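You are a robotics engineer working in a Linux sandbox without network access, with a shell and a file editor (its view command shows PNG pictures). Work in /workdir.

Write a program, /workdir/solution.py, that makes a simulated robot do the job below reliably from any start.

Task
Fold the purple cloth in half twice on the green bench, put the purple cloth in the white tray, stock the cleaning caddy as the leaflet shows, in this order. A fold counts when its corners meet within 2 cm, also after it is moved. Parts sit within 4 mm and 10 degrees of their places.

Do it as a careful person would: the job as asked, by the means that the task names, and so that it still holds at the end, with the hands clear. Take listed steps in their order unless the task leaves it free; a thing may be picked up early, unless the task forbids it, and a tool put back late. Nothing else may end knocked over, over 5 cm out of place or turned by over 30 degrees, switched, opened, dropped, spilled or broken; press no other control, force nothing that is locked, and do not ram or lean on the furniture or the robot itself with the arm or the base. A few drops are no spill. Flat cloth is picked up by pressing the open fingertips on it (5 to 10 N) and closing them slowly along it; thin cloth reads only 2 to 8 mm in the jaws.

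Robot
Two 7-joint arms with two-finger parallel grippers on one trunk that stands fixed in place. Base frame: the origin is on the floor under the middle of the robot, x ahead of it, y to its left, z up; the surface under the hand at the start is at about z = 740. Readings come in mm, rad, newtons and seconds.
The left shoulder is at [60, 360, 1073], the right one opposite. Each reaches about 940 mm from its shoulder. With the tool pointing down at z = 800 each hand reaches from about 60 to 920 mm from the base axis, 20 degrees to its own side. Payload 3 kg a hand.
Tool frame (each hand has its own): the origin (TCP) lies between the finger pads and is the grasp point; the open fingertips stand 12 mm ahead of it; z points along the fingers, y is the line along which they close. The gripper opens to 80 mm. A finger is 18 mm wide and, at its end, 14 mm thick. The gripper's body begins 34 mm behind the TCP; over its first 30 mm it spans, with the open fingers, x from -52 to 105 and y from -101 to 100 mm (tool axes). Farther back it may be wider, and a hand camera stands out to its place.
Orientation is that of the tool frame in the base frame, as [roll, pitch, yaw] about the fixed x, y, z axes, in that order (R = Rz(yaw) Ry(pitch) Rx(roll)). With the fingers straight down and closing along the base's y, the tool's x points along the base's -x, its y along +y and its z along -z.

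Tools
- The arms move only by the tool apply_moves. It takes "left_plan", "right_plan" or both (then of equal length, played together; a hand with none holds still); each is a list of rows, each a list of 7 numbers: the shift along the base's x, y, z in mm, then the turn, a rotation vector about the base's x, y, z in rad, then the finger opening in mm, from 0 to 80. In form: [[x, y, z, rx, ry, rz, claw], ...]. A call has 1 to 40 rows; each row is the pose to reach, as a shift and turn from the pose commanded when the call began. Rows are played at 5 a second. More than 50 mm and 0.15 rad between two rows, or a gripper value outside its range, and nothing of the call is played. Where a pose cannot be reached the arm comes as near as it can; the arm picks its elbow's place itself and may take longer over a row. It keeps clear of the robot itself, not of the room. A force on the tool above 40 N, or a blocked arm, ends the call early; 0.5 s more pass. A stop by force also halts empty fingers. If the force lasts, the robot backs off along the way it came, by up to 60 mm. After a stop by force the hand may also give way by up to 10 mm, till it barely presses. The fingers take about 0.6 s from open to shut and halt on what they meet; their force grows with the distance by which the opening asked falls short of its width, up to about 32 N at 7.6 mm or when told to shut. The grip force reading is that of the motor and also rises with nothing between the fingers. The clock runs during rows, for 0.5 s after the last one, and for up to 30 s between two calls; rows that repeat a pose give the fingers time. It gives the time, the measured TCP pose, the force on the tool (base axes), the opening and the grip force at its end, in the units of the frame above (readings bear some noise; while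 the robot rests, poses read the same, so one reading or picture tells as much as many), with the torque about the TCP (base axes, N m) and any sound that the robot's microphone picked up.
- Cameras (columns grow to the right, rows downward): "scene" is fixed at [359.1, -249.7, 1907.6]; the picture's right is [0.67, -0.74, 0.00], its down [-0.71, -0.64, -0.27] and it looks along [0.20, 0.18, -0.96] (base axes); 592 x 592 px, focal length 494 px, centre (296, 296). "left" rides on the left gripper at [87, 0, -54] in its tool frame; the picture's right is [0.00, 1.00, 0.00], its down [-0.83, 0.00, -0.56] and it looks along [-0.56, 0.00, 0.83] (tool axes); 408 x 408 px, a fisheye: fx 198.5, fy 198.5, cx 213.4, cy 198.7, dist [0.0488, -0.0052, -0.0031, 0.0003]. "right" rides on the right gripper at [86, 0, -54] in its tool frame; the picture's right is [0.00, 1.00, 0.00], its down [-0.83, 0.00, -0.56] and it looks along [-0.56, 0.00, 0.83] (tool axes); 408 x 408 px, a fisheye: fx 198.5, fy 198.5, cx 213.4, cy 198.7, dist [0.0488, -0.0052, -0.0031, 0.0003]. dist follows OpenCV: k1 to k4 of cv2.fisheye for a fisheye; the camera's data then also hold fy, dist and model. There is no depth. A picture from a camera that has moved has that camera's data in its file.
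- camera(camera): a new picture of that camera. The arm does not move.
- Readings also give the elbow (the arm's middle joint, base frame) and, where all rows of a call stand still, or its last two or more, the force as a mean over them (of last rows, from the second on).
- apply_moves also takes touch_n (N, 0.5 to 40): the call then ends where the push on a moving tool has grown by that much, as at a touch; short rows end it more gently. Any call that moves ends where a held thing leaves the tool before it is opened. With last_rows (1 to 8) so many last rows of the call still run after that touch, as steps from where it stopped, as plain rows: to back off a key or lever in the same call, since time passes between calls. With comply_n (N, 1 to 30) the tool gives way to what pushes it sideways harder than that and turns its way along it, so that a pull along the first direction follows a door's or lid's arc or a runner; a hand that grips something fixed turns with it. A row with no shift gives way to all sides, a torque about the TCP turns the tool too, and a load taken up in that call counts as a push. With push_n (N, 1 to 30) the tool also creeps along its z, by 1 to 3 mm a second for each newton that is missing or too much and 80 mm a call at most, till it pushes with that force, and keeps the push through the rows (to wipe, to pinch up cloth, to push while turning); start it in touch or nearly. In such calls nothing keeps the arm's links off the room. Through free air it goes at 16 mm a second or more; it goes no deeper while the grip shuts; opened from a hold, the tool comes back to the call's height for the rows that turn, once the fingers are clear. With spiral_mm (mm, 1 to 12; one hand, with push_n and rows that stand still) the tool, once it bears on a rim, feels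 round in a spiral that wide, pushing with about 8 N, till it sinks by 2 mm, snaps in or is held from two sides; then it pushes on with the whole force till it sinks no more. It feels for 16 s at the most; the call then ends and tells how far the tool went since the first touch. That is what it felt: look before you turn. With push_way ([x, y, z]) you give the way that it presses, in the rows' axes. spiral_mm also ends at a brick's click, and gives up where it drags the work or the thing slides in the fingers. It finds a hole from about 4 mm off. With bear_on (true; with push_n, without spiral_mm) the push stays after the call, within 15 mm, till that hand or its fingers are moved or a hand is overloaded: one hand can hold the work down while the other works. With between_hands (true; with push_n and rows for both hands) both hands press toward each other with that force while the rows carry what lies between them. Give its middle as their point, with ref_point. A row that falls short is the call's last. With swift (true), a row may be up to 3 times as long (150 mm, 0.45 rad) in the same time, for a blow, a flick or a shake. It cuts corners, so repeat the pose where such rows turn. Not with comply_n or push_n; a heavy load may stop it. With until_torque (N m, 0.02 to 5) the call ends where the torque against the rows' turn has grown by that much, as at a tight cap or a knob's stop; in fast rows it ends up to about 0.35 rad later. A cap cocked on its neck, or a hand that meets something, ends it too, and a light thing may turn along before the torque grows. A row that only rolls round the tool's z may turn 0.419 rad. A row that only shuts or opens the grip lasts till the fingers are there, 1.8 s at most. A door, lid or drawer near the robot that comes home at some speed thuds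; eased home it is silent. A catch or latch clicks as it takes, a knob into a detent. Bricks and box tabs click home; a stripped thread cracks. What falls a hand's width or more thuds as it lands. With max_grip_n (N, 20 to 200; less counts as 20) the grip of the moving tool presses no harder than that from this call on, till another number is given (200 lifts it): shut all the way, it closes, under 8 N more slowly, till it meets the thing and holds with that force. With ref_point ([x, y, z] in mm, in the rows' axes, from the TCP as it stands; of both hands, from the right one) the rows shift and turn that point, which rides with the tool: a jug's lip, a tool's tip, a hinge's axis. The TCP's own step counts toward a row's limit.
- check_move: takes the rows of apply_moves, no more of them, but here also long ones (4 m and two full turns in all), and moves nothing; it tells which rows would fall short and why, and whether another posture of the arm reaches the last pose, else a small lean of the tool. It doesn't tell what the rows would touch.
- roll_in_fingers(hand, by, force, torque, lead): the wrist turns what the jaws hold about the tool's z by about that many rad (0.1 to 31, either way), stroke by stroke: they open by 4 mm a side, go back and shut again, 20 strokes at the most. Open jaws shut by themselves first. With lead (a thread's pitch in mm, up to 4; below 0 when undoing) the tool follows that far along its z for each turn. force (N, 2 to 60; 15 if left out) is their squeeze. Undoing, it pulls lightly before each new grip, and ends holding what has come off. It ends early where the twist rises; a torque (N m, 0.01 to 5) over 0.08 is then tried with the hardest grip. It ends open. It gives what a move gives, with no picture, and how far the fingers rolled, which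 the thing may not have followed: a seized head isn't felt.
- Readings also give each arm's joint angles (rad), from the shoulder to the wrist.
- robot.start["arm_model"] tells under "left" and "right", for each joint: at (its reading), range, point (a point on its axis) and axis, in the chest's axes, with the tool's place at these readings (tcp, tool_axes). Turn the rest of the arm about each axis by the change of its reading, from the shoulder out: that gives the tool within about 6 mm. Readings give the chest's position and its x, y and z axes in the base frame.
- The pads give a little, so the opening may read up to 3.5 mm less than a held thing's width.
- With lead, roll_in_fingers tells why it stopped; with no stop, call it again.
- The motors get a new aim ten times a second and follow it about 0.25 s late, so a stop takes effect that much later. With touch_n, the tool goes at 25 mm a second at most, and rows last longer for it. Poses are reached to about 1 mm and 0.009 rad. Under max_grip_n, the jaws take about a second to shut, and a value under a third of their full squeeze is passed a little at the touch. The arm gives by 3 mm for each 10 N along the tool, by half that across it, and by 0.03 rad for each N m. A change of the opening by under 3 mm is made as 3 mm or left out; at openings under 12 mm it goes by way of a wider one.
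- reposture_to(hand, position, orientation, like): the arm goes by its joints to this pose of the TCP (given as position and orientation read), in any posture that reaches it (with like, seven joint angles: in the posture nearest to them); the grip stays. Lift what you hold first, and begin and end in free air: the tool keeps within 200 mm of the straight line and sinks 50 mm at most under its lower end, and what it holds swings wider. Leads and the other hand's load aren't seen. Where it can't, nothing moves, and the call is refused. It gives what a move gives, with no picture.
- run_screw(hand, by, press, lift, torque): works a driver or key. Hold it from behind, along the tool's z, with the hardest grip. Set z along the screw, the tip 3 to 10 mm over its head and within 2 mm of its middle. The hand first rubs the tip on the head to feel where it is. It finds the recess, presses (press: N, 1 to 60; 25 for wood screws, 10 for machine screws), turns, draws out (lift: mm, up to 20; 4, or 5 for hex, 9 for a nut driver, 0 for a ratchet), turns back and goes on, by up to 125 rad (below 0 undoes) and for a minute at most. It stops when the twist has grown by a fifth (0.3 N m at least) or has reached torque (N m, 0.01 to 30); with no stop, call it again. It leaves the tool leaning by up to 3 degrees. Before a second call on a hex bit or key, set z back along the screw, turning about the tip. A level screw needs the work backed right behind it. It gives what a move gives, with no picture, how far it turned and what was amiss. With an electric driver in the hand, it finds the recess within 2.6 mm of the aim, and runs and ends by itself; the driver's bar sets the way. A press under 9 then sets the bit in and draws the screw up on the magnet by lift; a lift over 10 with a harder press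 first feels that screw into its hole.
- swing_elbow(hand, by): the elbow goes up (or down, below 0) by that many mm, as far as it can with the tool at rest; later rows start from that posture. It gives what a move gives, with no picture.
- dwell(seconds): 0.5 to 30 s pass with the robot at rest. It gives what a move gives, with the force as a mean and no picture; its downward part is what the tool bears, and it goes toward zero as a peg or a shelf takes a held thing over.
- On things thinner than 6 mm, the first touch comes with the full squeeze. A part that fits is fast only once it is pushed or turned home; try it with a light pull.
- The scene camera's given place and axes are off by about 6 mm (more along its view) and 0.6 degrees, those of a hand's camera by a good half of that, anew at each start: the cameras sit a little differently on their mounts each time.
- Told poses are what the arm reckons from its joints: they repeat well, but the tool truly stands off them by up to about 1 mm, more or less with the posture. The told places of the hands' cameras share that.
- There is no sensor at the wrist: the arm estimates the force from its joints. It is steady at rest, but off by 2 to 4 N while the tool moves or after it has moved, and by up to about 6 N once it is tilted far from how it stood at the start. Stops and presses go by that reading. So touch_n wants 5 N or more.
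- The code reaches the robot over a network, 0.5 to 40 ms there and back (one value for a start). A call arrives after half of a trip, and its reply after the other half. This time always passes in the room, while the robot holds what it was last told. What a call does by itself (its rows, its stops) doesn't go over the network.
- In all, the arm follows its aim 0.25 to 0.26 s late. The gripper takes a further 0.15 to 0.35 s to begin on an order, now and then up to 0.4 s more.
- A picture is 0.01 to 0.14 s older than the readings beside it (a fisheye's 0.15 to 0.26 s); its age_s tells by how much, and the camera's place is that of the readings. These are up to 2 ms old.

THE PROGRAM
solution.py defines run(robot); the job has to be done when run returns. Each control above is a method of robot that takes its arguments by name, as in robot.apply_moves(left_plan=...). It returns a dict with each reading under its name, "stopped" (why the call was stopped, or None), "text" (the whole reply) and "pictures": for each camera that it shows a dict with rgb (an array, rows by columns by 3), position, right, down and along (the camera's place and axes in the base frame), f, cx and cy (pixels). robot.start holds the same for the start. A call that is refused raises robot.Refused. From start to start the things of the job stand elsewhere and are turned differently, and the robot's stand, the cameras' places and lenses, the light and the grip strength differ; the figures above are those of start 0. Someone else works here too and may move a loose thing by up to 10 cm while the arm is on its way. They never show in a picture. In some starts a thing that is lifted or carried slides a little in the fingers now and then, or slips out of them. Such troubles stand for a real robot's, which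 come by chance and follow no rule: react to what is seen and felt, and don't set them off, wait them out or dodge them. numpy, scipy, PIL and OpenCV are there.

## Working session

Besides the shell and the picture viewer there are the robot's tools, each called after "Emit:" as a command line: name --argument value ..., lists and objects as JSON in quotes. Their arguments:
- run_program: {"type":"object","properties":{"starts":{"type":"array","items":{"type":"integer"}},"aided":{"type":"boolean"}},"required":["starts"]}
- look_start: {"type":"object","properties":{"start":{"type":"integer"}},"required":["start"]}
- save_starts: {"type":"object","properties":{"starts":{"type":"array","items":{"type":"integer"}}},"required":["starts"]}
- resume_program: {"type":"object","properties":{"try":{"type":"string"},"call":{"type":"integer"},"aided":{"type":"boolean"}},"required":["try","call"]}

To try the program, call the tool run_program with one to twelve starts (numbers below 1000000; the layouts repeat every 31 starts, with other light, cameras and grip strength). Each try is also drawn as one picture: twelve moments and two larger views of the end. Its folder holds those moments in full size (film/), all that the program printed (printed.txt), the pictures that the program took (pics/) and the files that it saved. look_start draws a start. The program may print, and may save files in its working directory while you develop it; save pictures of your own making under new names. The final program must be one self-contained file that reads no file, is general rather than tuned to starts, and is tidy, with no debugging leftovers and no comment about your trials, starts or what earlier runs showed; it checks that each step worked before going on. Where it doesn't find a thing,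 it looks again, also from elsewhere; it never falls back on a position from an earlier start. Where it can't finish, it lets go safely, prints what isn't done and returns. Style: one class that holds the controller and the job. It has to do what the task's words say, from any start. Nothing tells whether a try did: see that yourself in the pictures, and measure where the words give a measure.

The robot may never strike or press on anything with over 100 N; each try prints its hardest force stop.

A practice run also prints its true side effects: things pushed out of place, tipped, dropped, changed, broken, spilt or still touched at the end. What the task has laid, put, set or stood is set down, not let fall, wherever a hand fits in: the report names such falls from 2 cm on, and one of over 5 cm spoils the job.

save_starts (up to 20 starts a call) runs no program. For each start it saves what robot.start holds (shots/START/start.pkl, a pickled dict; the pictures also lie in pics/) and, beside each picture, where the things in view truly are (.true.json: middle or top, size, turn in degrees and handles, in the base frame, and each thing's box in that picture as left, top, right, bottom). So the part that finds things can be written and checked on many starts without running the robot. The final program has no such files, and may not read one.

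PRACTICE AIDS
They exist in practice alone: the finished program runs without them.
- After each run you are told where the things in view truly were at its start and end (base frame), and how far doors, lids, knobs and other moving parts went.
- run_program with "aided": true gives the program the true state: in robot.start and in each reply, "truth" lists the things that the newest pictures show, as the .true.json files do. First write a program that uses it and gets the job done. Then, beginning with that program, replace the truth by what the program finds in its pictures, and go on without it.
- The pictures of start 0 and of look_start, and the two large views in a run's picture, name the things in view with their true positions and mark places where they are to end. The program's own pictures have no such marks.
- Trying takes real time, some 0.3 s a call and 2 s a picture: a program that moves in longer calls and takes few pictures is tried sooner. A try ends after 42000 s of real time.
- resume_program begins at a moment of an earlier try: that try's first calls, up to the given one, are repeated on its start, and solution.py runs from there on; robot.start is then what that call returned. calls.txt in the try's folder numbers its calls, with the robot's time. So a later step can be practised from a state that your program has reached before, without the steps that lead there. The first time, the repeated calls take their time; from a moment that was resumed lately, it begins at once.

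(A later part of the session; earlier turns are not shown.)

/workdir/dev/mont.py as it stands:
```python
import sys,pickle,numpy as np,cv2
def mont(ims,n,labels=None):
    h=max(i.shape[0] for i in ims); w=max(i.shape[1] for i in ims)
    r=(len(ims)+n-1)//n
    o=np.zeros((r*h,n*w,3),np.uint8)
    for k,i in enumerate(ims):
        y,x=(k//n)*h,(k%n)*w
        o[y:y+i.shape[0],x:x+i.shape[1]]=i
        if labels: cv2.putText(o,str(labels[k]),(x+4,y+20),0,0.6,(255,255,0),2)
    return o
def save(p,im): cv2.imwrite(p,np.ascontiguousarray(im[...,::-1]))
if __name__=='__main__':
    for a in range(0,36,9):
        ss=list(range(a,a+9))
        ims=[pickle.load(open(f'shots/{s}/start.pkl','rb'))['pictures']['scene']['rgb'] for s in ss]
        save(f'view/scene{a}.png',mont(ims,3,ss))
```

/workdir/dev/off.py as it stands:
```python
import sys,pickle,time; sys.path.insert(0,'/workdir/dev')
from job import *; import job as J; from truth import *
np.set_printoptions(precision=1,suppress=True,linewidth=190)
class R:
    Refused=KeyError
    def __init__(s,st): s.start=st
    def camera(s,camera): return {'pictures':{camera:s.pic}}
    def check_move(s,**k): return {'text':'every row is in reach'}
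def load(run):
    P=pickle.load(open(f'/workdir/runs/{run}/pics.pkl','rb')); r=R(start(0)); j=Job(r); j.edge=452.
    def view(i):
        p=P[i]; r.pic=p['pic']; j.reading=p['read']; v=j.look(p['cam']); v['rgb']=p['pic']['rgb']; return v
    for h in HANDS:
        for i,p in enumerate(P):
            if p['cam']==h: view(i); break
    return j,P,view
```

```bash
cd /workdir; sed -n 1,260p src/d_caddy.py
```

```text
    # Finding the caddy and its parts

    def find_caddy(self, views):
        poses = [(x, y, BENCH, heading, 0, 0) for x in np.arange(self.edge + 35, self.edge + 230, 8)
                 for y in range(-50, 750, 8) for heading in range(-36, 37, 6)]
        rough = poses[np.argmax(colour_fit(views, CADDY, poses))]
        pose, fit = search(lambda trials: colour_fit(views, CADDY, trials), rough, (8, 8, 0, 5, 0, 0))
        for span in (8, 2):
            pose = edge_fit(views, CADDY, pose, (span, span, 0, span / 2, 0, 0))[0]
        return pose if fit > 0.25 else None

    def see_caddy(self):
        """Find the caddy, and return two views of its side in which its parts don't hide each other."""
        x, y = (self.edge + 100, 300) if self.caddy is None else self.caddy[:2]
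        for shift in (60, 140, -300, 100):
            views = [self.view_from("left", x + 15, y + side, BENCH + 175) for side in (-55, 55)]
            caddy = self.find_caddy(views)
            if caddy is not None and np.hypot(*caddy[:2] - (x, y)) < 30:
                self.caddy = caddy
                return views
            x, y = (x, y + shift) if caddy is None else caddy[:2]
        raise RuntimeError("the caddy can't be found")

    def true_aim(self):
        """Turn the left camera's told axes about the TCP till it sees the caddy at one place from both sides."""
        self.see_caddy()
        places = []
        for heading in (-90, 90):
            self.move({"left": [(*self.caddy[:2], BENCH + 175, heading, 0, 0)]}, turn=8, hold=1)
            places.append(edge_fit([self.look("left")], CADDY, self.caddy, (9, 9, 0, 2, 0, 0))[0][:3])
        tcp, frame = self.measured("left")
        ray = places[1] - tcp
        self.aim["left"] = Rotation.from_rotvec(np.cross(ray, places[0] - places[1]) @ frame / (2 * ray @ ray)).as_matrix()

    def find_leaflet(self, views):
        """The line of the leaflet's lower edge, as slope and offset of x over y."""
        ys, margins = np.arange(-170, 80, 6), np.array([2, 5, 12, 25])[:, None, None]

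        def score(lines):
            sides = [np.stack(np.broadcast_arrays(lines[:, :1] * ys + lines[:, 1:] + sign * margins,
                                                  ys + self.caddy[1], BENCH), -1) for sign in (-1, 1)]
            near, far = [np.max([sample(view["green"], project(view, side)) for view in views], 0) for side in sides]
            return (near - far).mean((0, 2))

        slope, x = search(score, (0, self.edge + 460), (0.15, 130))[0]
        return slope, x - slope * self.caddy[1]

    def back(self, y):
        """The x up to which the bench is free in front of the leaflet."""
        return np.polyval(self.leaflet, y)

    def socket(self, name):
        """The pose that a part has in the caddy."""
        along, foot = PARTS[name]["socket"]
        origin = placed(np.array([[0, along, foot + PARTS[name]["grip"]]]), self.caddy)[0]
        return np.array([*origin, self.caddy[3] + 90, 0, 0])

    def is_stocked(self, name, views):
        """Whether a part shows above its socket."""
        crown = dict(PARTS[name], spots=[PARTS[name]["crown"]])
        return search(lambda poses: colour_fit(views, crown, poses), self.socket(name), (2, 2, 0, 0, 0, 0))[1] > 0.8

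    @staticmethod
    def refine(name, views, pose, loose=False):
        """A part's pose near a guess, and how well it fits the views. If loose, its height and tilt are sought too."""
        thing = PARTS[name]
        free = np.array([1, 1, loose, 2 * (not thing["turned"] or pose[4] % 180 != 0), 2 * (loose and pose[4] != 0), 0])
        pose, _ = search(lambda poses: colour_fit(views, thing, poses), pose, 6 * free, rounds=4)
        for span in (5, 1.5):
            pose, outline = edge_fit(views, thing, pose, span * free)
        return pose, colour_fit(views, thing, pose)[0] * outline

    def match(self, name, views, attitudes, xs, ys, loose=False):
        """The best pose of a part over a grid and its fit, from some tilts, spins and heights over the bench."""
        thing = PARTS[name]
        colour, spots = thing["spots"][0]
        guesses = []
        for tilt, spin, height in attitudes:
            headings = [0] if thing["turned"] and tilt % 180 == 0 else range(0, 360, 15)
            poses = np.array([resting(thing, 0, 0, heading, tilt, spin) + RISE * height for heading in headings])
            anchors = placed(np.median(spots[:, 2]) * UP[None], poses)[:, 0]
            shares = plan_view(views, colour, xs, ys, anchors[0, 2]).mean(0)
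            poses[:, :2] -= anchors[:, :2]
            poses = [pose + [xs[i], ys[j], 0, 0, 0, 0] for i, j in np.argwhere(shares > 0.45 * shares.max())
                     for pose in poses]
            if poses:
                fits = colour_fit(views, thing, poses)
                guesses.append((fits.max(), poses[np.argmax(fits)]))
        found = [self.refine(name, sorted(views, key=lambda view: -colour_fit([view], thing, pose)[0])[:4], pose, loose)
                 for _, pose in sorted(guesses, key=lambda guess: -guess[0])[:4]]
        return max(found, key=lambda candidate: candidate[1], default=(None, 0))

    def find_part(self, name, views):
        """The pose in which a part rests on the bench or is propped on the caddy, or None."""
        x, y = self.caddy[:2]
        rests = [(*rest, 0) for rest in PARTS[name]["rests"][:1 if name == "cap" else None]]
        pose, fit = self.match(name, self.masked(views) if name == "cap" else views, rests,
                               np.arange(self.edge, self.back(y) + 20, 5), y + np.arange(-520, 420, 5))
        if name != "cap" and (fit < 0.1 or np.all(np.abs(pose[:2] - (x, y)) < (95, 175))):
            propped = self.match(name, views, product((0, 25, 50, 70, 90, 110, 130), [0], (3, 18, 34)),
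                                 x + np.arange(-110, 110, 5), y + np.arange(-190, 190, 5), loose=True)
            pose, fit = propped if propped[1] > 1.3 * fit else (pose, fit)
        return pose if fit > 0.1 else None

    def masked(self, views):
        """The views without the white of the parts found so far, which could pass for the cap."""
        views = [dict(view, white=view["white"].copy()) for view in views]
        for view, (name, pose) in product(views, self.parts.items()):
            points = placed(PARTS[name]["points"], pose)
            outline = project(view, points[outline_of(view, points)]).round().astype(np.int32)
            if name != "cap":
                cv2.fillConvexPoly(view["white"], outline, 0)
        return [dict(view, coloured=1 - view["white"]) for view in views]

    def find_parts(self, views):
        self.parts = {name: self.socket(name) for name in self.stocked}
        for name in sorted(PARTS.keys() - self.stocked, key=lambda name: name == "cap"):
            pose = self.find_part(name, views)
            if pose is not None:
                self.parts[name] = pose

    @staticmethod
    def find_cap_pose(views, near):
        """Whether the cap stands or lies, by its outline, and which end is its mouth, which shows dark."""
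        cap = PARTS["cap"]
        middle = UP * (13 - cap["grip"])

        def about(centre, heading, tilt):
            pose = np.array([*centre, heading, tilt, 0], float)
            return np.append(2 * pose[:3] - placed(middle[None], pose)[0], pose[3:])

        fits = []
        for heading, tilt in [(0, 0)] + [(heading, 90) for heading in range(0, 180, 20)]:
            pose = about((*placed(middle[None], near)[0, :2], BENCH + 13), heading, tilt)
            for span in (7, 2):
                pose, fit = edge_fit(views, cap, pose, (span, span, 0, span * tilt / 90, 0, 0))
            fits.append((fit, pose))
        pose, bright = max(fits, key=lambda candidate: candidate[0])[1], 0
        centre, axis = placed(middle[None], pose)[0], frames(pose)[:, 2]
        for view in views:
            facing = axis @ (view["position"] - centre) / np.linalg.norm(view["position"] - centre)
            end, *body = sample(view["image"], project(view, [centre + 13 * np.sign(facing) * axis,
                                                              *placed(cap["points"], pose)])).mean(1)
            bright += facing * abs(facing) * (end / np.percentile(body, 90) - 0.7)
        return pose if bright > 0 else about(centre, pose[3] + 180, 180 - pose[4])

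    def inspect(self, name):
        """Take a closer look at how a part lies."""
        pose = self.parts[name]
        views = [self.view_from("left", min(pose[0] + ahead, self.back(pose[1]) - 80), pose[1] + side, BENCH + 150)
                 for ahead, side in ((70, -110), (-30, 0), (70, 110))]
        self.parts[name] = self.find_cap_pose(views, pose) if name == "cap" else self.refine(name, views, pose)[0]

    def find_clutter(self, views):
        """Points over whatever else covers the bench, as the tray and other people's things."""
        xs, ys = np.arange(self.edge + 12, self.back(self.caddy[1]) - 40, 8), self.caddy[1] + np.arange(-480, 400, 8)
        covered = (plan_view(views, "green", xs, ys).max(0) < 0.3).astype(np.uint8)
        rows, columns = np.nonzero(cv2.morphologyEx(covered, cv2.MORPH_OPEN, np.ones((3, 3))))
        cells = np.column_stack([xs[rows], ys[columns]])
        cells = cells[cKDTree(self.solids()[:, :2]).query(cells)[0] > 35]
        return np.array([(x, y, BENCH + z) for x, y in cells for z in (10, 25, 40)]).reshape(-1, 3)

    def survey(self):
        """Find the caddy and its parts, from more places as long as one of them is missing."""
        self.set_jaws(["left"], 80)
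        views = self.see_caddy()
        self.stocked = {name for name in PARTS if self.is_stocked(name, views)}
        for spots in (((680, 140), (770, 0), (680, -140)), ((760, -260), (600, -360)), ((760, 240), (600, 280))):
            views += [self.view_from("left", x, self.caddy[1] + side, BENCH + 235) for x, side in spots]
            self.leaflet = self.leaflet or self.find_leaflet(views)
            self.find_parts(views)
            if len(self.parts) == len(PARTS):
                break
        self.clutter = self.find_clutter(views)

    # Planning the left hand's grips

    def solids(self, but=None):
        return np.vstack([placed(PARTS[name]["points"], pose) for name, pose in self.parts.items() if name != but]
                         + [placed(CADDY["points"], self.caddy)])

    def obstacles(self, but):
        return np.vstack([self.solids(but), self.clutter])

    def gauge(self, but, gap):
        """A function that tells the room which the left hand and its load have at a key."""
        things = cKDTree(self.obstacles(but))
        finger = FINGER + [0, gap / 2, 0]
        hand = np.vstack([GRIPPER, finger, finger * [1, -1, 1]])

        def room(key, load=None):
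            position, frame = tool_pose("left", key)
            points = position + (hand if load is None else np.vstack([hand, load])) @ frame.T
            x, y, z = points.T
            over_bench = np.hypot(np.maximum(self.edge - x, 0), np.maximum(z - BENCH, 0))
            over_bench[len(GRIPPER):len(hand)] = 99
            return min(over_bench.min(), (self.back(y) + 0.35 * (z - BENCH) - x).min() + 2,
                       things.query(points[z < BENCH + 150], distance_upper_bound=20)[0].min(initial=20))

        return room

    @staticmethod
    def grip_key(pose, lean, along):
        """The left hand's key with its pads so far along a part from its origin, or as near as the bench allows."""
        key = np.array([0, 0, 0, (pose[3] + 230) % 360 - 140, 0, lean], float)
        key[:3] = placed(along * UP[None], pose)[0] + FINGERTIP * tool_pose("left", key)[1][:, 2]
        key[2] = max(key[2], BENCH + 2 + 9 * abs(np.sin(np.radians(lean))))
        return key

    @staticmethod
    def spellings(name, pose):
        """The poses that place a part alike; the fingers can close across the heading of each."""
        if PARTS[name]["turned"] and pose[4] % 180 == 0:
            return [np.array([*pose[:3], heading, *pose[4:]]) for heading in np.arange(0, 360, 7.5)]
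        return [pose, pose * [1, 1, 1, 1, -1, 1] + [0, 0, 0, 180, 0, 0]]

    def merit(self, room, key):
        """How good a key is for its room and for the arm's stretch; very low where it can't be used."""
        position, frame = tool_pose("left", key)
        stretch = np.linalg.norm(position - 210 * frame[:, 2] - SHOULDER["left"])
        space = room(key) if stretch < 803 else 0
        strain = max(0, stretch - 770) / 5 + max(0, abs(key[3] - 45) - 125) / 5 + abs(key[5]) / 7
        return min(space, 14) - strain if space > 6 else -np.inf

    def sight(self, name, key):
        """How far other parts stand from the left camera's line of sight to a part."""
        position, frame = tool_pose("left", key)
        line = np.linspace(position + 87 * frame[:, 0], position, 12)[:, :2]
        return min([np.linalg.norm(line - pose[:2], axis=1).min()
                    for other, pose in self.parts.items() if other != name] + [60])

    def route(self, start, goal, room, load=None):
        """The lowest way from one key over to another with room all along, or None."""
        across = np.append(axes(heading_of(goal - start))[1], [0, 0, 0])
        for height, bend in product(range(20, 241, 20), (0, 60, -60)):
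            path = np.array([start, start, (start + goal) / 2 + bend * across, goal, goal])
            path[1:4, 0] = np.clip(path[1:4, 0], min(start[0], goal[0]), self.back(start[1]) - 110)
            path[:, 2] = np.maximum(path[:, 2], BENCH + height)
            if all(room(key, load) > 13 for key in [path[0], *self.steps([path], 15, 10)[::-1, 0]]):
                return list(path)
        return None

    def plan_transfer(self, name, start, goals, along=0):
        """How to bring a part to one of some poses: its pose as gripped, the two keys and the routes."""
        body = PARTS[name]["points"]
        width = np.ptp(body[np.abs(body[:, 2] - along) < 9, 0 if start[5] else 1])
        room = self.gauge(name, width + 20)
        plans, put_merits = [], {}
        goals = [spelling for goal in goals for spelling in self.spellings(name, goal)]
        for pose, lean in product(self.spellings(name, start), (0, -12, 12, -22, 22, -35, 35, 47)):
            take = self.grip_key(pose, lean, along)
            ends = [(i, lean + goal[4] - pose[4]) for i, goal in enumerate(goals) if abs(lean + goal[4] - pose[4]) < 50]
            merit = self.merit(room, take) + self.sight(name, take) / 10 if ends else -np.inf
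            for i, end in ends if np.isfinite(merit) else []:
                if (i, end) not in put_merits:
                    put_merits[i, end] = self.merit(room, self.grip_key(goals[i], end, along))
                turn = abs((goals[i][3] + 230) % 360 - 140 - take[3])
                cost = turn / 60 + np.linalg.norm(goals[i][:2] - pose[:2]) / 100 + 3 * (goals[i][0] < self.edge + 90)
                plans.append((merit + put_merits[i, end] - cost, pose, take, goals[i], end))
        plans = sorted((plan for plan in plans if np.isfinite(plan[0])), key=lambda plan: -plan[0])
```

```bash
cd /workdir; sed -n 260,490p src/d_caddy.py; cat dev/hook.py; cat dev/x8.py; cat dev/ca.sh dev/dr.py
```

```text
        plans = sorted((plan for plan in plans if np.isfinite(plan[0])), key=lambda plan: -plan[0])
        tried = []
        for _, pose, take, goal, end in plans:
            put = self.grip_key(goal, end, along)
            if len(tried) == 25 or any(np.abs(np.append(take, put) - keys).max() < 10 for keys in tried):
                continue
            tried.append(np.append(take, put))
            position, frame = tool_pose("left", take)
            points = placed(body, pose)
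            hover = take + RISE * max(points[:, 2].max() + 18 - take[2], 50)
            approach = self.route(self.key["left"], hover, self.gauge(None, self.gap["left"]))
            carry = self.route(take + RISE * 25, put + RISE * 40, room, (points[::3] - position) @ frame)
            if approach and carry and self.in_reach("left", [*approach, take, *carry, put]):
                return name, width, pose, take, goal, put, [*approach, hover], carry
        return None

    def open_spots(self, name, wanted, least):
        """Spots beside and behind the caddy with at least so much room for a part, out of the wanted part's way."""
        things = cKDTree(self.obstacles(name)[:, :2])
        for x, sides in product((75, 150, 225, 300), (np.arange(-420, -205, 15), np.arange(-205, 180, 15))):
            spots = np.column_stack([np.full(len(sides), self.edge + x), self.caddy[1] + sides])
            room = np.minimum(things.query(spots)[0], min(x, least + 50))
            room[(np.linalg.norm(spots - self.parts[wanted][:2], axis=1) < (30 if name == wanted else 220))
                 | (np.linalg.norm(spots - SHOULDER["left"][:2], axis=1) > 730)
                 | (np.abs(spots - self.caddy[:2]) < (120, 205)).all(1)] = 0
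            if room.max() > least:
                yield spots[np.argmax(room - np.linalg.norm(spots - self.parts[name][:2], axis=1) / 1000)]

    def moves(self, name, wanted):
        """Transfers of a part, the most useful first: to its socket, to stand in the open, to lie ready for that."""
        thing, pose = PARTS[name], self.parts[name]
        tilt = pose[4]
        if name == wanted and not tilt:
            yield pose, [self.socket(name)]
        goal_tilt = tilt - 67 if name == "cap" and tilt else 0  # So near the bench the hand can't turn by 90.
        headings = [0] if thing["turned"] and not goal_tilt else range(0, 360, 45)
        for start in [pose] if thing["turned"] or tilt else [pose, pose + [0, 0, 0, -90, 0, 90]]:
            yield start, [resting(thing, *spot, heading, goal_tilt, start[5])
                          for spot in self.open_spots(name, wanted, 60) for heading in headings]
        if tilt:
            room = self.gauge(name, 70)
            goals = [resting(thing, *spot, heading, 180 if tilt == 180 else thing["rests"][1][0], pose[5])
                     for spot in self.open_spots(name, wanted, 110) for heading in range(195, 300, 25)]
            goals = [goal for goal in goals if self.merit(room, self.grip_key(goal, 47, 0)) > -np.inf]
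            yield pose, goals
            yield pose, goals, 12 - thing["grip"]

    def plan_rake(self, name):
        """How to draw a fallen part out of a tight spot: the route, the key behind or on it, and the stroke."""
        points = placed(PARTS[name]["points"], self.parts[name])
        things, room = cKDTree(self.obstacles(name)[:, :2]), self.gauge(name, 0)

        def clearance(shift):
            x, y, _ = (points + shift).T
            return min(things.query(np.column_stack([x, y]))[0].min(), x.min() - self.edge, (self.back(y) - x).min())

        way = max((axes(self.parts[name][3] + turn)[0] for turn in (0, 90, 180, 270)),
                  key=lambda way: sum(min(clearance(way * far), 130) for far in (10, 25, 50, 75, 100)))
        middle, stroke = (points.min(0) + points.max(0)) / 2, np.append(way * 100, [0, 0, 0])
        axis = frames(self.parts[name])[:, 2]
        for share, behind in product((0, 0.35, -0.35), (16 + np.max((middle - points) @ way), 8, 0)):
            spot = middle + share * np.ptp(points @ axis) * axis - behind * way
            spot[2] = points[np.linalg.norm((points - spot)[:, :2], axis=1) < 12, 2].max(initial=BENCH + 4) + 6
            keys = [np.array([*spot, heading, 0, lean])
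                    for heading in range(-135, 225, 15) for lean in (0, -12, 12, -22, 22, 35, 47)]
            merits = [self.merit(room, key) + self.merit(room, key + stroke / 2) for key in keys]
            for key in [keys[i] for i in np.argsort(merits)[::-1][:8] if np.isfinite(merits[i])]:
                approach = self.route(self.key["left"], key + RISE * 45, self.gauge(None, 0))
                if approach and self.in_reach("left", [*approach, key, key + stroke]):
                    return approach, key, stroke
        return None

    # Stocking the caddy

    def take(self, name, pose, take, approach, width):
        """Look at a part from close by, then grip it. Returns where its origin is in the tool frame."""
        self.move({"left": approach[:-1]}, stride=40, turn=8)
        self.set_jaws(["left"], width + 20)
        self.move({"left": approach[-1:]}, stride=20, hold=1)
        seen, fit = self.refine(name, [self.look("left")], pose)
        if fit < 0.12 or np.linalg.norm(seen[:2] - pose[:2]) > 11:
            raise RuntimeError(f"the {name} isn't where it was")
        take = take + (seen - pose) * [1, 1, 1, 1, 0, 0]
        self.settle("left", take + RISE * (self.key["left"][2] - take[2] - 8))
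        self.move({"left": [take]}, stride=10, touch_n=7)
        self.settle("left", take)
        self.set_jaws(["left"], 0)
        if not width - 5 < self.jaws("left") < width + 3:
            self.set_jaws(["left"], width + 20)
            raise RuntimeError(f"the fingers missed the {name}")
        position, frame = self.measured("left")
        return take, (seen[:3] - position) @ frame * [1, 0, 1]

    def held_foot(self, name, goal, origin):
        """How far the held part's foot is off the line down to its goal, as the hand's camera sees it."""
        position, frame = self.measured("left")
        pose = np.array([*(position + frame @ origin), *goal[3:]])
        piece = PARTS[name]["shape"][0]
        view = self.look("left")
        points, normals = silhouette(view, [piece], pose)
        low = points[:, 2] < piece[:, 2].min() + 14
        points, normals = placed(points[low], pose), normals[low]
        colour = view[PARTS[name]["spots"][0][0]]
        directions = np.array(axes(goal[3]))

        def score(shifts):
            pixels = project(view, points + (shifts @ directions)[:, None])
            step = sample(view["image"], pixels + normals) - sample(view["image"], pixels - normals)
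            contrast = np.linalg.norm(step, axis=-1)
            inside = sample(colour, pixels - 2 * normals)
            return (contrast / (contrast + 30) * (0.3 + inside)).mean(1) - np.abs(shifts).sum(1) / 100

        return pose[:3] + search(score, (0, 0), (10, 2))[0] @ directions - goal[:3]

    def press(self, force, **options):
        """Push down with a force, then take back what the arm gave, so that it won't spring on once it lets go."""
        self.move({"left": [self.key["left"]]}, hold=6, push_n=force, push_way=[0, 0, -1], may_stop=True, **options)
        self.shift(["left"], UP * ARM_GIVE * np.clip(self.reading["left_force"][2], 0, force), may_stop=True)

    def insert(self, name, goal, put, origin):
        """Lower the held part into its socket, feeling round if it lands on the rim, and push it home."""
        slack = 5 if name == "cap" else 16
        self.settle("left", put + RISE * 40)
        put = put - [*self.held_foot(name, goal, origin)[:2], 0, 0, 0, 0]
        self.settle("left", put + RISE * 40)
        self.move({"left": [put - RISE * 2]}, stride=2.5, touch_n=6, may_stop=True)
        for options in ({}, {"spiral_mm": 8}):
            if self.jaws("left") > 2:
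                self.press(8, **options)
            if self.key["left"][2] < put[2] + slack:
                break
        else:
            raise RuntimeError(f"the {name} doesn't go in")

    def set_down(self, key):
        self.move({"left": [key + RISE * 14]}, stride=12, touch_n=6, may_stop=True)
        self.move({"left": [key - RISE * 6]}, stride=2, touch_n=6, may_stop=True)

    def release(self, width):
        """Open the jaws and lift them off, then shut them to feel that they are empty; else set the part back."""
        key = self.key["left"]
        for _ in range(6):
            self.set_jaws(["left"], width + 16)
            self.rise(["left"], 160, may_stop=True)
            self.set_jaws(["left"], 0)
            if self.jaws("left") < 2:
                return
            self.set_down(key)
        self.set_jaws(["left"], width + 16)

    def transfer(self, name, width, pose, take, goal, put, approach, carry):
        """Take a part and put it at its goal, or back where it was if that fails."""
        take, origin = self.take(name, pose, take, approach, width)
        try:
            self.move({"left": [take + RISE * (carry[0][2] - take[2])]}, stride=20)
            self.move({"left": carry[1:]}, stride=25)
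            if np.allclose(goal[:3], self.socket(name)[:3]):
                self.insert(name, goal, put, origin)
            else:
                self.set_down(put)
        except RuntimeError:
            self.set_jaws(["left"], 0)
            if self.jaws("left") > 2:
                reached = np.argmin(np.linalg.norm(np.subtract(carry, self.key["left"])[:, :2], axis=1))
                self.move({"left": carry[reached::-1]}, stride=25)
                self.set_down(take)
            raise
        finally:
            self.release(width)

    def rake(self, approach, key, stroke):
        """Set the shut fingertips behind or on a part and draw it along the bench."""
        self.set_jaws(["left"], 0)
        self.move({"left": approach}, stride=35)
        self.move({"left": [key + RISE * 8]}, stride=8, touch_n=6, may_stop=True)
        self.move({"left": [key - RISE * 10]}, stride=2.5, touch_n=6, may_stop=True)
        self.move({"left": [self.key["left"] + stroke]}, stride=5, push_n=6, push_way=[0, 0, -1], may_stop=True)

    def advance(self, name):
        """Bring a part to its socket or, if it has fallen over or is hemmed in, one step nearer to that.

        Tells whether there was a way to do so.
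        """
        if name == "cap" or self.parts[name][4]:
            self.inspect(name)
        distances = {other: np.linalg.norm(self.parts[other][:2] - self.parts[name][:2])
                     for other in self.parts.keys() - self.stocked}
        for other in sorted(distances, key=distances.get):
            for move in self.moves(other, name) if distances[other] < 170 else []:
                if plan := self.plan_transfer(other, *move):
                    self.transfer(*plan)
                    return True
        if plan := self.parts[name][4] and self.plan_rake(name):
            self.rake(*plan)
        return bool(plan)

    def tap_cap(self):
        """Click home a cap that sits loose on the mister, with the shut fingertips."""
        top = np.array([*self.socket("cap")[:2], BENCH + CADDY_FLOOR + 114, 90, 0, 0])
        self.move({"left": [top + RISE * 40]})
        self.set_jaws(["left"], 0)
        self.move({"left": [top - RISE * 3]}, stride=4, touch_n=6, may_stop=True)
        self.press(29)
        self.clicked |= abs(self.key["left"][2] - top[2]) < 1.2

    def stock_caddy(self):
        """Stock the parts in the leaflet's order, each step by how the parts are seen to lie."""
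        self.reposture("right", (560, self.tray[1] + 60, BENCH + 380, -90, 0, 0), UPRIGHT["right"])
        self.reposture("left", (500, 300, BENCH + 270, 90, 0, 0), UPRIGHT["left"])
        self.true_aim()
        tries = dict.fromkeys(PARTS, 0)
        while True:
            self.survey()
            self.clicked &= "cap" in self.stocked
            name = next((name for name in PARTS if name not in self.stocked or name == "cap" and not self.clicked), None)
            if name is None:
                return
            if tries[name] >= 24:
                raise RuntimeError(f"the {name} can't be {'put in its place' if name in self.parts else 'found'}")
            tries[name] += 1
            try:
                if name in self.stocked:
                    self.tap_cap()
                elif name not in self.parts or not self.advance(name):
                    tries[name] += 7
            except RuntimeError as trouble:
                print(f"Looking again, as {trouble}.")
            self.rise(["left"], 150, may_stop=True)


# ---- development only
import pickle, traceback, time, builtins, os
np.set_printoptions(precision=1,suppress=True,linewidth=250)
LOG=open('log.txt','w')
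def print(*a,**k): builtins.print(*a,file=LOG,flush=True)
NAMES={'mister':'teal mister','cap':'white mister cap','blower':'red dust blower','brush':'yellow lens brush','swab tube':'blue swab tube','squeegee':'orange squeegee','caddy':'cleaning caddy','cloth':'purple cloth','tray':'tray'}
class Spy:
    def __init__(s,r): s.r=r; s.start=r.start; s.Refused=r.Refused; s.T={}; s.n=0; s.note(r.start); s.seen={}; s.pics=[]; s.where=''; s.last=r.start; s.inhand=None
    def note(s,st):
        t=st.get('truth') or []; t=t.get('things',[]) if isinstance(t,dict) else t
        s.fresh={x['name']:x for x in t}; s.T.update(s.fresh)
    def __getattr__(s,n):
        f=getattr(s.r,n)
        def g(**k):
            st=f(**k); s.n+=1
            if n=='check_move':
                if 'every row' not in st['text']: print('   check',st['text'][10:130].replace('\n',' '))
                return st
            s.note(st)
            if n!='camera': s.last=st
            ex=[l for l in st['text'].split('\n') if not l.startswith(('left joints','left_','right_','time','chest','left joints','right joints','truth','stops so far'))]
            if n=='camera':
                c=k['camera']; s.pics.append(dict(call=s.n,cam=c,where=s.where,pic={a:b for a,b in st['pictures'][c].items()},read={a:b for a,b in s.last.items() if a not in('pictures','text','truth','arm_model')},truth=dict(s.T),fresh=list(s.fresh)))
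            elif ex or st['stopped']:
                hs=[h for h in HANDS if h+'_plan' in k] or HANDS
                print('   #%d t%.0f'%(s.n,st['time']),[e.replace('the force on the tool changed by as much as was asked','TOUCH').split('; the commanded')[0][:130] for e in ex],*[(h[0],st[h+'_position'],st[h+'_force'],st[h+'_finger_gap']) for h in hs])
            for nm,x in s.fresh.items():
                if nm in NAMES.values() and ('centre' in x or 'top' in x):
                    c=np.array(x.get('centre',x.get('top'))); cloth=nm=='purple cloth'
                    if nm in s.seen and np.linalg.norm(c-s.seen[nm])>5 and (s.where.split(':')[-1] not in nm or not s.where) and (not cloth or min(s.last[h+'_position'][2] for h in HANDS)>850 and min(s.last[h+'_finger_gap'] for h in HANDS)>20): print('   MOVED #%d'%s.n,s.where,nm,s.seen[nm],'->',c,x.get('tilt'))
                    s.seen[nm]=c
            part=s.where.split(':')[-1]
            if part in PARTS and NAMES[part] in s.fresh and n=='apply_moves' and k['left_plan'][-1][6]==0 and st['left_finger_gap']>3:
                R=Rotation.from_euler('xyz',st['left_orientation']).as_matrix(); v=(np.array(s.T[NAMES[part]]['centre'])-st['left_position'])@R
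                if s.inhand is not None and np.linalg.norm(v-s.inhand)>2.2: print('   SLID #%d'%s.n,part,s.inhand,v,s.T[NAMES[part]]['tilt'])
                s.inhand=v
            elif n=='apply_moves': s.inhand=None
            return st
        return g
    def tr(s,name):
        x=s.T.get(NAMES[name])
        if not x: return None
        if name=='cloth':
            c=np.array(x['own_corners']); D=np.linalg.norm(c[:,None]-c,axis=2)
            return str(c.astype(int).tolist()).replace(', ',' '),x['top_z'],x['lies_open'],*(['GAP %.0f'%D.max()] if D.max()<100 else ['gap %.0f %.0f'%(D[0,3],D[1,2])] if D[0,3]<100 else [])
        if name=='tray': return x['top'],x['yaw']
        return [int(v) for v in x['centre']],x['yaw'],x['tilt']
def short(v):
    if isinstance(v,dict): return '{..}' if 'image' in v else {k:short(x) for k,x in v.items()}
    if isinstance(v,(list,tuple)): return '['+' '.join(str(short(x)) for x in v)+']'
    if isinstance(v,(float,np.floating)): return round(float(v),2)
    return str(v) if isinstance(v,np.ndarray) else v
def middle(n,pose):
    z=PARTS[n]['points'][:,2]; return placed(np.array([[0,0,(z.min()+z.max())/2]]),pose)[0]
def brief(self,name,part,r):
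    spy=self.robot
    if name=='survey':
        t=spy.T.get('cleaning caddy'); l=spy.T.get('leaflet')
        o='caddy err %s back %.0f/%s clutter %d stocked %d'%(t and self.caddy[[0,1,3]]-[*t['centre'][:2],t['yaw']+90],self.back(l['centre'][1] if l else 300),l and l['centre'][0]-96,len(self.clutter),len(self.stocked))
        for n in PARTS:
            t=spy.T.get(NAMES[n])
            if n not in self.parts: o+=' | MISSING %s %s'%(n,spy.tr(n))
            elif t:
                e=middle(n,self.parts[n])-t['centre']
                if np.linalg.norm(e)>4.5 or self.parts[n][4] or t['tilt']>5: o+=' | %s%s %s err %s true %s'%('WRONG ' if np.linalg.norm(e)>8 or abs(self.parts[n][4]-t['tilt'])>12 else '',n,self.parts[n][3:],e,spy.tr(n))
        return o
    if name=='plan_transfer': return r and 'take %s put %s carry z %s'%(r[3],r[5],[int(k[2]) for k in r[7]])
    if name=='take': return short(r[1])
    if name=='plan_rake': return r and short(r[1:])
    if name=='true_aim': return np.degrees(Rotation.from_matrix(self.aim['left']).as_rotvec()).round(2).tolist()
    return short(r)
def trace(name):
    f=getattr(Job,name)
    def g(self,*a,**k):
        spy=self.robot; old=spy.where; part=a[0] if a and isinstance(a[0],str) and a[0] in NAMES else None
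        spy.where=name+(':'+part if part else ':cap' if 'cap' in name else '') if not (old and name.startswith('find')) else old
        try: r=f(self,*a,**k)
        finally: spy.where=old
        who=part or ('tray' if name=='find_tray' else 'cloth' if name in CLOTHY else None)
        print('#%d t%.0f'%(spy.n,self.reading['time']),name,part or '',brief(self,name,part,r),*(['| true',spy.tr(who)] if who else []),*(['jaws',self.jaws('left'),self.jaws('right')] if name=='take' or name in CLOTHY else []))
        return r
    setattr(Job,name,g)
CLOTHY=['see_cloth','slide','bring_to_edge','grip_hem','fold','carry']
for n in ['survey','plan_transfer','take','held_foot','true_aim','insert','transfer','mount_error','find_tray','find_edge','tap_cap','inspect','plan_rake','rake']+CLOTHY:
    if hasattr(Job,n): trace(n)
_hem_fit=hem_fit
def hem_fit(views,hem):
    r=_hem_fit(views,hem)
    if len(views)>1: print('   tail',np.array(hem),'->',r[0],round(r[1],2))
    return r
_rep=Job.reposture
def rep(self,hand,key,like):
    _rep(self,hand,key,like); print('   repost',hand,np.array(key),[round(q,2) for q in self.reading[hand+'_joint angles']])
Job.reposture=rep
def run(robot):
    spy=Spy(robot); job=Job(spy); t0=time.time()
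    try: MAIN(job)
    except Exception: print(traceback.format_exc())
    print('END t%.0f real %.0f'%(job.reading['time'],time.time()-t0),{n:spy.tr(n) for n in NAMES})
    pickle.dump(spy.pics,open('pics.pkl','wb'))
_move=Job.move; _transfer=Job.transfer; D=dict(armed=None,done=set(),rng=None,NEAR=130)
def tf(self,name,width,pose,take,goal,put,approach,carry):
    D['armed']=(name,width) if name not in D['done'] and np.allclose(goal[:3],self.socket(name)[:3]) else None
    return _transfer(self,name,width,pose,take,goal,put,approach,carry)
def mv(self,paths,**k):
    if D['armed'] and k.get('stride')==25 and len(paths.get('left',[]))==4:
        name,width=D['armed']; D['armed']=None; D['done'].add(name)
        st=self.steps([[self.key['left'],*paths['left']]],25,6.5)[:,0]; far=np.linalg.norm(st[:,:2]-st[-1,:2],axis=1)
        cut=int(np.argmax(far<D['rng'].uniform(10,D['NEAR'])+25))
        _move(self,{'left':list(st[:cut+1])},stride=26,turn=7); self.gap['left']=width+8
        _move(self,{'left':list(st[cut:cut+4])},stride=26,turn=7,hold=3,may_stop=True)
        print('DROP',name,'at',st[cut][:3]-[*self.caddy[:2],0]); raise RuntimeError('dropped')
    return _move(self,paths,**k)
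Job.transfer=tf; Job.move=mv
def X(job,near=130):
    D['NEAR']=near; D['rng']=np.random.default_rng(int(abs(job.robot.start['left_position'][0]*1000)+near))
    job.put_cloth_away()
    for _ in range(4):
        try: job.stock_caddy(); print('The folded'); return
        except RuntimeError as e:
            name=next(n for n in PARTS if n not in job.stocked or n=='cap' and not job.clicked); job.let_go()
            print('FAILED',name,e,job.robot.tr(name),job.caddy[:2])
            if name=='mister': return
            return
#!/bin/bash
# ca.sh N [extra regex] [width]: troubles in caddy logs
for d in /workdir/runs/$1_start*; do echo "== $(basename $d) $(grep -oE "GAP [0-9]+" $d/log.txt | tail -1) $(grep -E '^(Not done|The folded)' $d/log.txt | cut -c1-110 | sed 's/The folded.*/DONE/') $(grep -oE '^END t[0-9]+ real [0-9]+' $d/log.txt) surveys $(grep -c ' survey ' $d/log.txt)"; grep -E "Looking|Error|left the tool|WRONG|MISSING|MOVED|SLID|leant|40 N${2:+|$2}" $d/log.txt | grep -v "^Looking.*left the tool" | sed -E 's/caddy err [^|]*//; s/stopped in row [0-9]+ \(left hand\): //; s/ +/ /g' | cut -c1-${3:-190} | head -${4:-10}; done
import re,glob,sys,os
for d in sorted(glob.glob(f'/workdir/runs/{sys.argv[1]}_start*')):
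    L=open(d+'/log.txt').read().split('\n'); print('==',os.path.basename(d),re.findall(r'GAP \d+','\n'.join(L))[-1:],next((l[:22] for l in L if l.startswith('END')),''))
    I=[i for i,l in enumerate(L) if l.startswith('DROP')]+[len(L)]
    for a,b in zip(I,I[1:]):
        name=L[a][5:].split(' at ')[0]; seg=L[a:b]; sv=[l for l in seg if ' survey ' in l]
        land=next((l.split('true ')[-1] for l in seg if re.search(r' (inspect|plan_transfer) '+name,l)),'in?')
        ev=''.join('R' if ' rake ' in l else 'T' if ' transfer ' in l else 'x' if l.startswith('Looking') else 'M' if 'MISSING '+name in l else 'W' if 'WRONG '+name in l else 'F' if l.startswith('FAILED') else '' for l in seg[2:])
        if len(sys.argv)<3 or ev not in('T','TT','','Tx','TTx'): print(' ',sv and sv[0].split()[0],name,re.sub(' +',' ',L[a].split(' at ')[1]),land,ev,*[l[7:] for l in seg if l.startswith('FAILED')])
    for l in L:
        if 'Error' in l: print(l[:200])
```

```bash
cd /workdir; ls runs | grep ^071; cat dev/t32.py; python dev/t32.py 071 2>&1 | tail -30; sed -n 465,476p runs/071_start11/calls.txt | cut -c1-220; grep -nE "^ *#4[5-8][0-9] " runs/071_start11/log.txt | cut -c1-260
```

```text
071_start1
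071_start11
071_start29
071_start3
071_start30
071_start6
import pickle,sys,numpy as np
for run in sys.argv[1:]:
    P=pickle.load(open(f'/workdir/runs/{run}/pics.pkl','rb')); last={}
    for p in P:
        for n in ('clear press plate','clamp rest','cleaning caddy'):
            if n in p['fresh']:
                c=np.array(p['truth'][n]['centre'])
                if n in last and np.linalg.norm(c-last[n][1])>4: print(run,n,'calls',last[n][0],p['call'],last[n][1],c,p['where'])
                last[n]=(p['call'],c)
Traceback (most recent call last):
  File "/workdir/dev/t32.py", line 3, in <module>
    P=pickle.load(open(f'/workdir/runs/{run}/pics.pkl','rb')); last={}
                  ~~~~^^^^^^^^^^^^^^^^^^^^^^^^^^^^^^^^^^^^^^
FileNotFoundError: [Errno 2] No such file or directory: '/workdir/runs/071/pics.pkl'
465 731.3 s camera
466 733.5 s check_move
467 735.1 s apply_moves
468 738.2 s apply_moves
469 740.2 s apply_moves
470 742.1 s apply_moves
471 746.7 s apply_moves
472 748.6 s apply_moves
473 749.7 s apply_moves
474 750.4 s apply_moves
475 753.1 s apply_moves
476 753.1 s camera
121:#459 t721 survey  caddy err [-0.4  0.9  0.6] back 907/908.0 clutter 2088 stocked 1 | WRONG cap [0. 0. 0.] err [ 67.1 646.1   0. ] true ([589, -126, 753], -179.0, 0)
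122:#465 t731 inspect cap None | true ([589, -126, 753], -179.0, 0)
123:#465 t731 plan_transfer cap None | true ([589, -126, 753], -179.0, 0)
124:#465 t731 plan_transfer cap None | true ([589, -126, 753], -179.0, 0)
125:#465 t731 plan_transfer cap None | true ([589, -126, 753], -179.0, 0)
126:#466 t731 plan_rake cap [[656.7 536.2 772.  165.    0.    0. ] [  -0.3 -100.     0.     0.     0.     0. ]] | true ([589, -126, 753], -179.0, 0)
127:#471 t747 rake  None
128:#488 t768 survey  caddy err [-0.8  0.2  0.2] back 907/908.0 clutter 2493 stocked 1
```

```bash
cd /workdir; cat dev/t24.py; cat dev/t30.py; grep -nE "^ *#5[7-9][0-9] " runs/071_start30/log.txt | cut -c1-260; sed -n 578,590p runs/071_start30/calls.txt | cut -c1-220
```

```text
from off import *
from mont import *
run=sys.argv[1]; P=pickle.load(open(f'/workdir/runs/{run}/pics.pkl','rb')); ims=[];names=[]
for c in map(int,sys.argv[2:]):
    p=min(P,key=lambda p:abs(p['call']-c)); ims.append(np.clip(p['pic']['rgb'][::-1,::-1]*1.3,0,255).astype(np.uint8).copy()); names.append(str(p['call']))
save('/workdir/view/a.png',mont(ims,3,names))
from off import *
from t25 import groups
NAMES={'mister':'teal mister','cap':'white mister cap','blower':'red dust blower','brush':'yellow lens brush','swab tube':'blue swab tube','squeegee':'orange squeegee'}
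for a in sys.argv[1:]:
    run,call,name=a.split(','); call=int(call)
    j,P,view=load(run); g=min(groups(P),key=lambda g:abs(P[g[-1]]['call']-call)); views=[view(i) for i in g][:5]; T=P[g[-1]]['truth']; t=T[NAMES[name]]
    j.edge=447.; j.caddy=j.find_caddy(views[:2]); j.stocked={n for n in PARTS if j.is_stocked(n,views[:2])}; j.leaflet=j.find_leaflet(views); t0=time.time(); j.find_parts(views); j.clutter=j.find_clutter(views)
    j.key['left']=np.array([700,j.caddy[1],890,90,0,0.]); pose=j.parts.get(name); print(a,len(j.stocked),'true',t['centre'],t['tilt'],'%.0fs'%(time.time()-t0),end=' ')
    if pose is None: print('missing'); continue
    z=PARTS[name]['points'][:,2]; print('err',placed(np.array([[0,0,(z.min()+z.max())/2]]),pose)[0]-t['centre'],pose[3:],'fit %.2f'%j.refine(name,views,pose)[1])
    p=j.plan_move(name,True); r=j.plan_rake(name); print('    ',p and (p[3].round(),p[5].round()),r and (r[1].round(),r[2][:2].round()))
163:#572 t873 survey  caddy err [0.5 0.2 0.1] back 921/918.0 clutter 2073 stocked 1 | WRONG cap [0. 0. 0.] err [ 59.6 651.4   0. ] true ([598, -82, 753], -137.0, 0) | brush [295.2  89.    0. ] err [1.2 0.  0.1] true ([592, 87, 749], 27.0, 89) | squeegee [193.8
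164:#578 t883 inspect cap None | true ([598, -82, 753], -137.0, 0)
165:#578 t883 plan_transfer cap None | true ([598, -82, 753], -137.0, 0)
166:#578 t883 plan_transfer cap None | true ([598, -82, 753], -137.0, 0)
167:#578 t883 plan_transfer cap None | true ([598, -82, 753], -137.0, 0)
168:#579 t883 plan_rake cap [[658.7 585.1 772.  165.    0.    0. ] [  -1.6 -100.     0.     0.     0.     0. ]] | true ([598, -82, 753], -137.0, 0)
169:#584 t898 rake  None
578 883.3 s camera
579 885.2 s check_move
580 886.3 s apply_moves
581 889.4 s apply_moves
582 891.4 s apply_moves
583 893.5 s apply_moves
584 898.0 s apply_moves
585 899.9 s apply_moves
586 901.0 s apply_moves
587 903.7 s apply_moves
588 903.7 s camera
589 905.0 s apply_moves
590 905.0 s camera
```

```bash
cd /workdir/dev; cat off.py | head -40; cat t25.py | head -40; python t24.py 071_start11 447 449 455 461 463 465
```

```text
import sys,pickle,time; sys.path.insert(0,'/workdir/dev')
from job import *; import job as J; from truth import *
np.set_printoptions(precision=1,suppress=True,linewidth=190)
class R:
    Refused=KeyError
    def __init__(s,st): s.start=st
    def camera(s,camera): return {'pictures':{camera:s.pic}}
    def check_move(s,**k): return {'text':'every row is in reach'}
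def load(run):
    P=pickle.load(open(f'/workdir/runs/{run}/pics.pkl','rb')); r=R(start(0)); j=Job(r); j.edge=452.
    def view(i):
        p=P[i]; r.pic=p['pic']; j.reading=p['read']; v=j.look(p['cam']); v['rgb']=p['pic']['rgb']; return v
    for h in HANDS:
        for i,p in enumerate(P):
            if p['cam']==h: view(i); break
    return j,P,view
from off import *
from multiprocessing import Pool
import glob,os
def groups(P):
    out=[];cur=[]
    for i,p in enumerate(P):
        if p['where']=='survey' and (not cur or p['call']-P[cur[-1]]['call']<=3): cur.append(i)
        else:
            if cur: out.append(cur)
            cur=[i] if p['where']=='survey' else []
    if cur: out.append(cur)
    return out
def one(run):
    j,P,view=load(run); res=[]
    G=groups(P); last=None
    for g in G:
        T=P[g[-1]]['truth']; t=T['orange squeegee']; c=T['cleaning caddy']
        key=(tuple(np.round(t['centre'])),t['tilt'])
        if key==last or np.hypot(*(np.array(t['centre'][:2])-c['centre'][:2]))<105 and t['tilt']<5: continue
        last=key
        views=[view(i) for i in g]; j.caddy=np.array([*c['centre'][:2],740,c['yaw']+90,0,0]); j.leaflet=(0,T['leaflet']['centre'][0]-96)
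        pose=j.find_part('squeegee',views,PARTS['squeegee']['rests'])
        if pose is None: res.append((run,P[g[0]]['call'],None)); continue
        z=PARTS['squeegee']['points'][:,2]; m=placed(np.array([[0,0,(z.min()+z.max())/2]]),pose)[0]
        res.append((run,P[g[0]]['call'],pose[3:],m-t['centre'],t['yaw'],t['tilt'],round(j.refine('squeegee',views,pose)[1],2)))
    return res
if __name__=='__main__':
    runs=[os.path.basename(d) for a in sys.argv[1:] for d in glob.glob(f'/workdir/runs/{a}*')]
    for r in Pool(8).map(one,runs):
        for x in r: print(*x)
```

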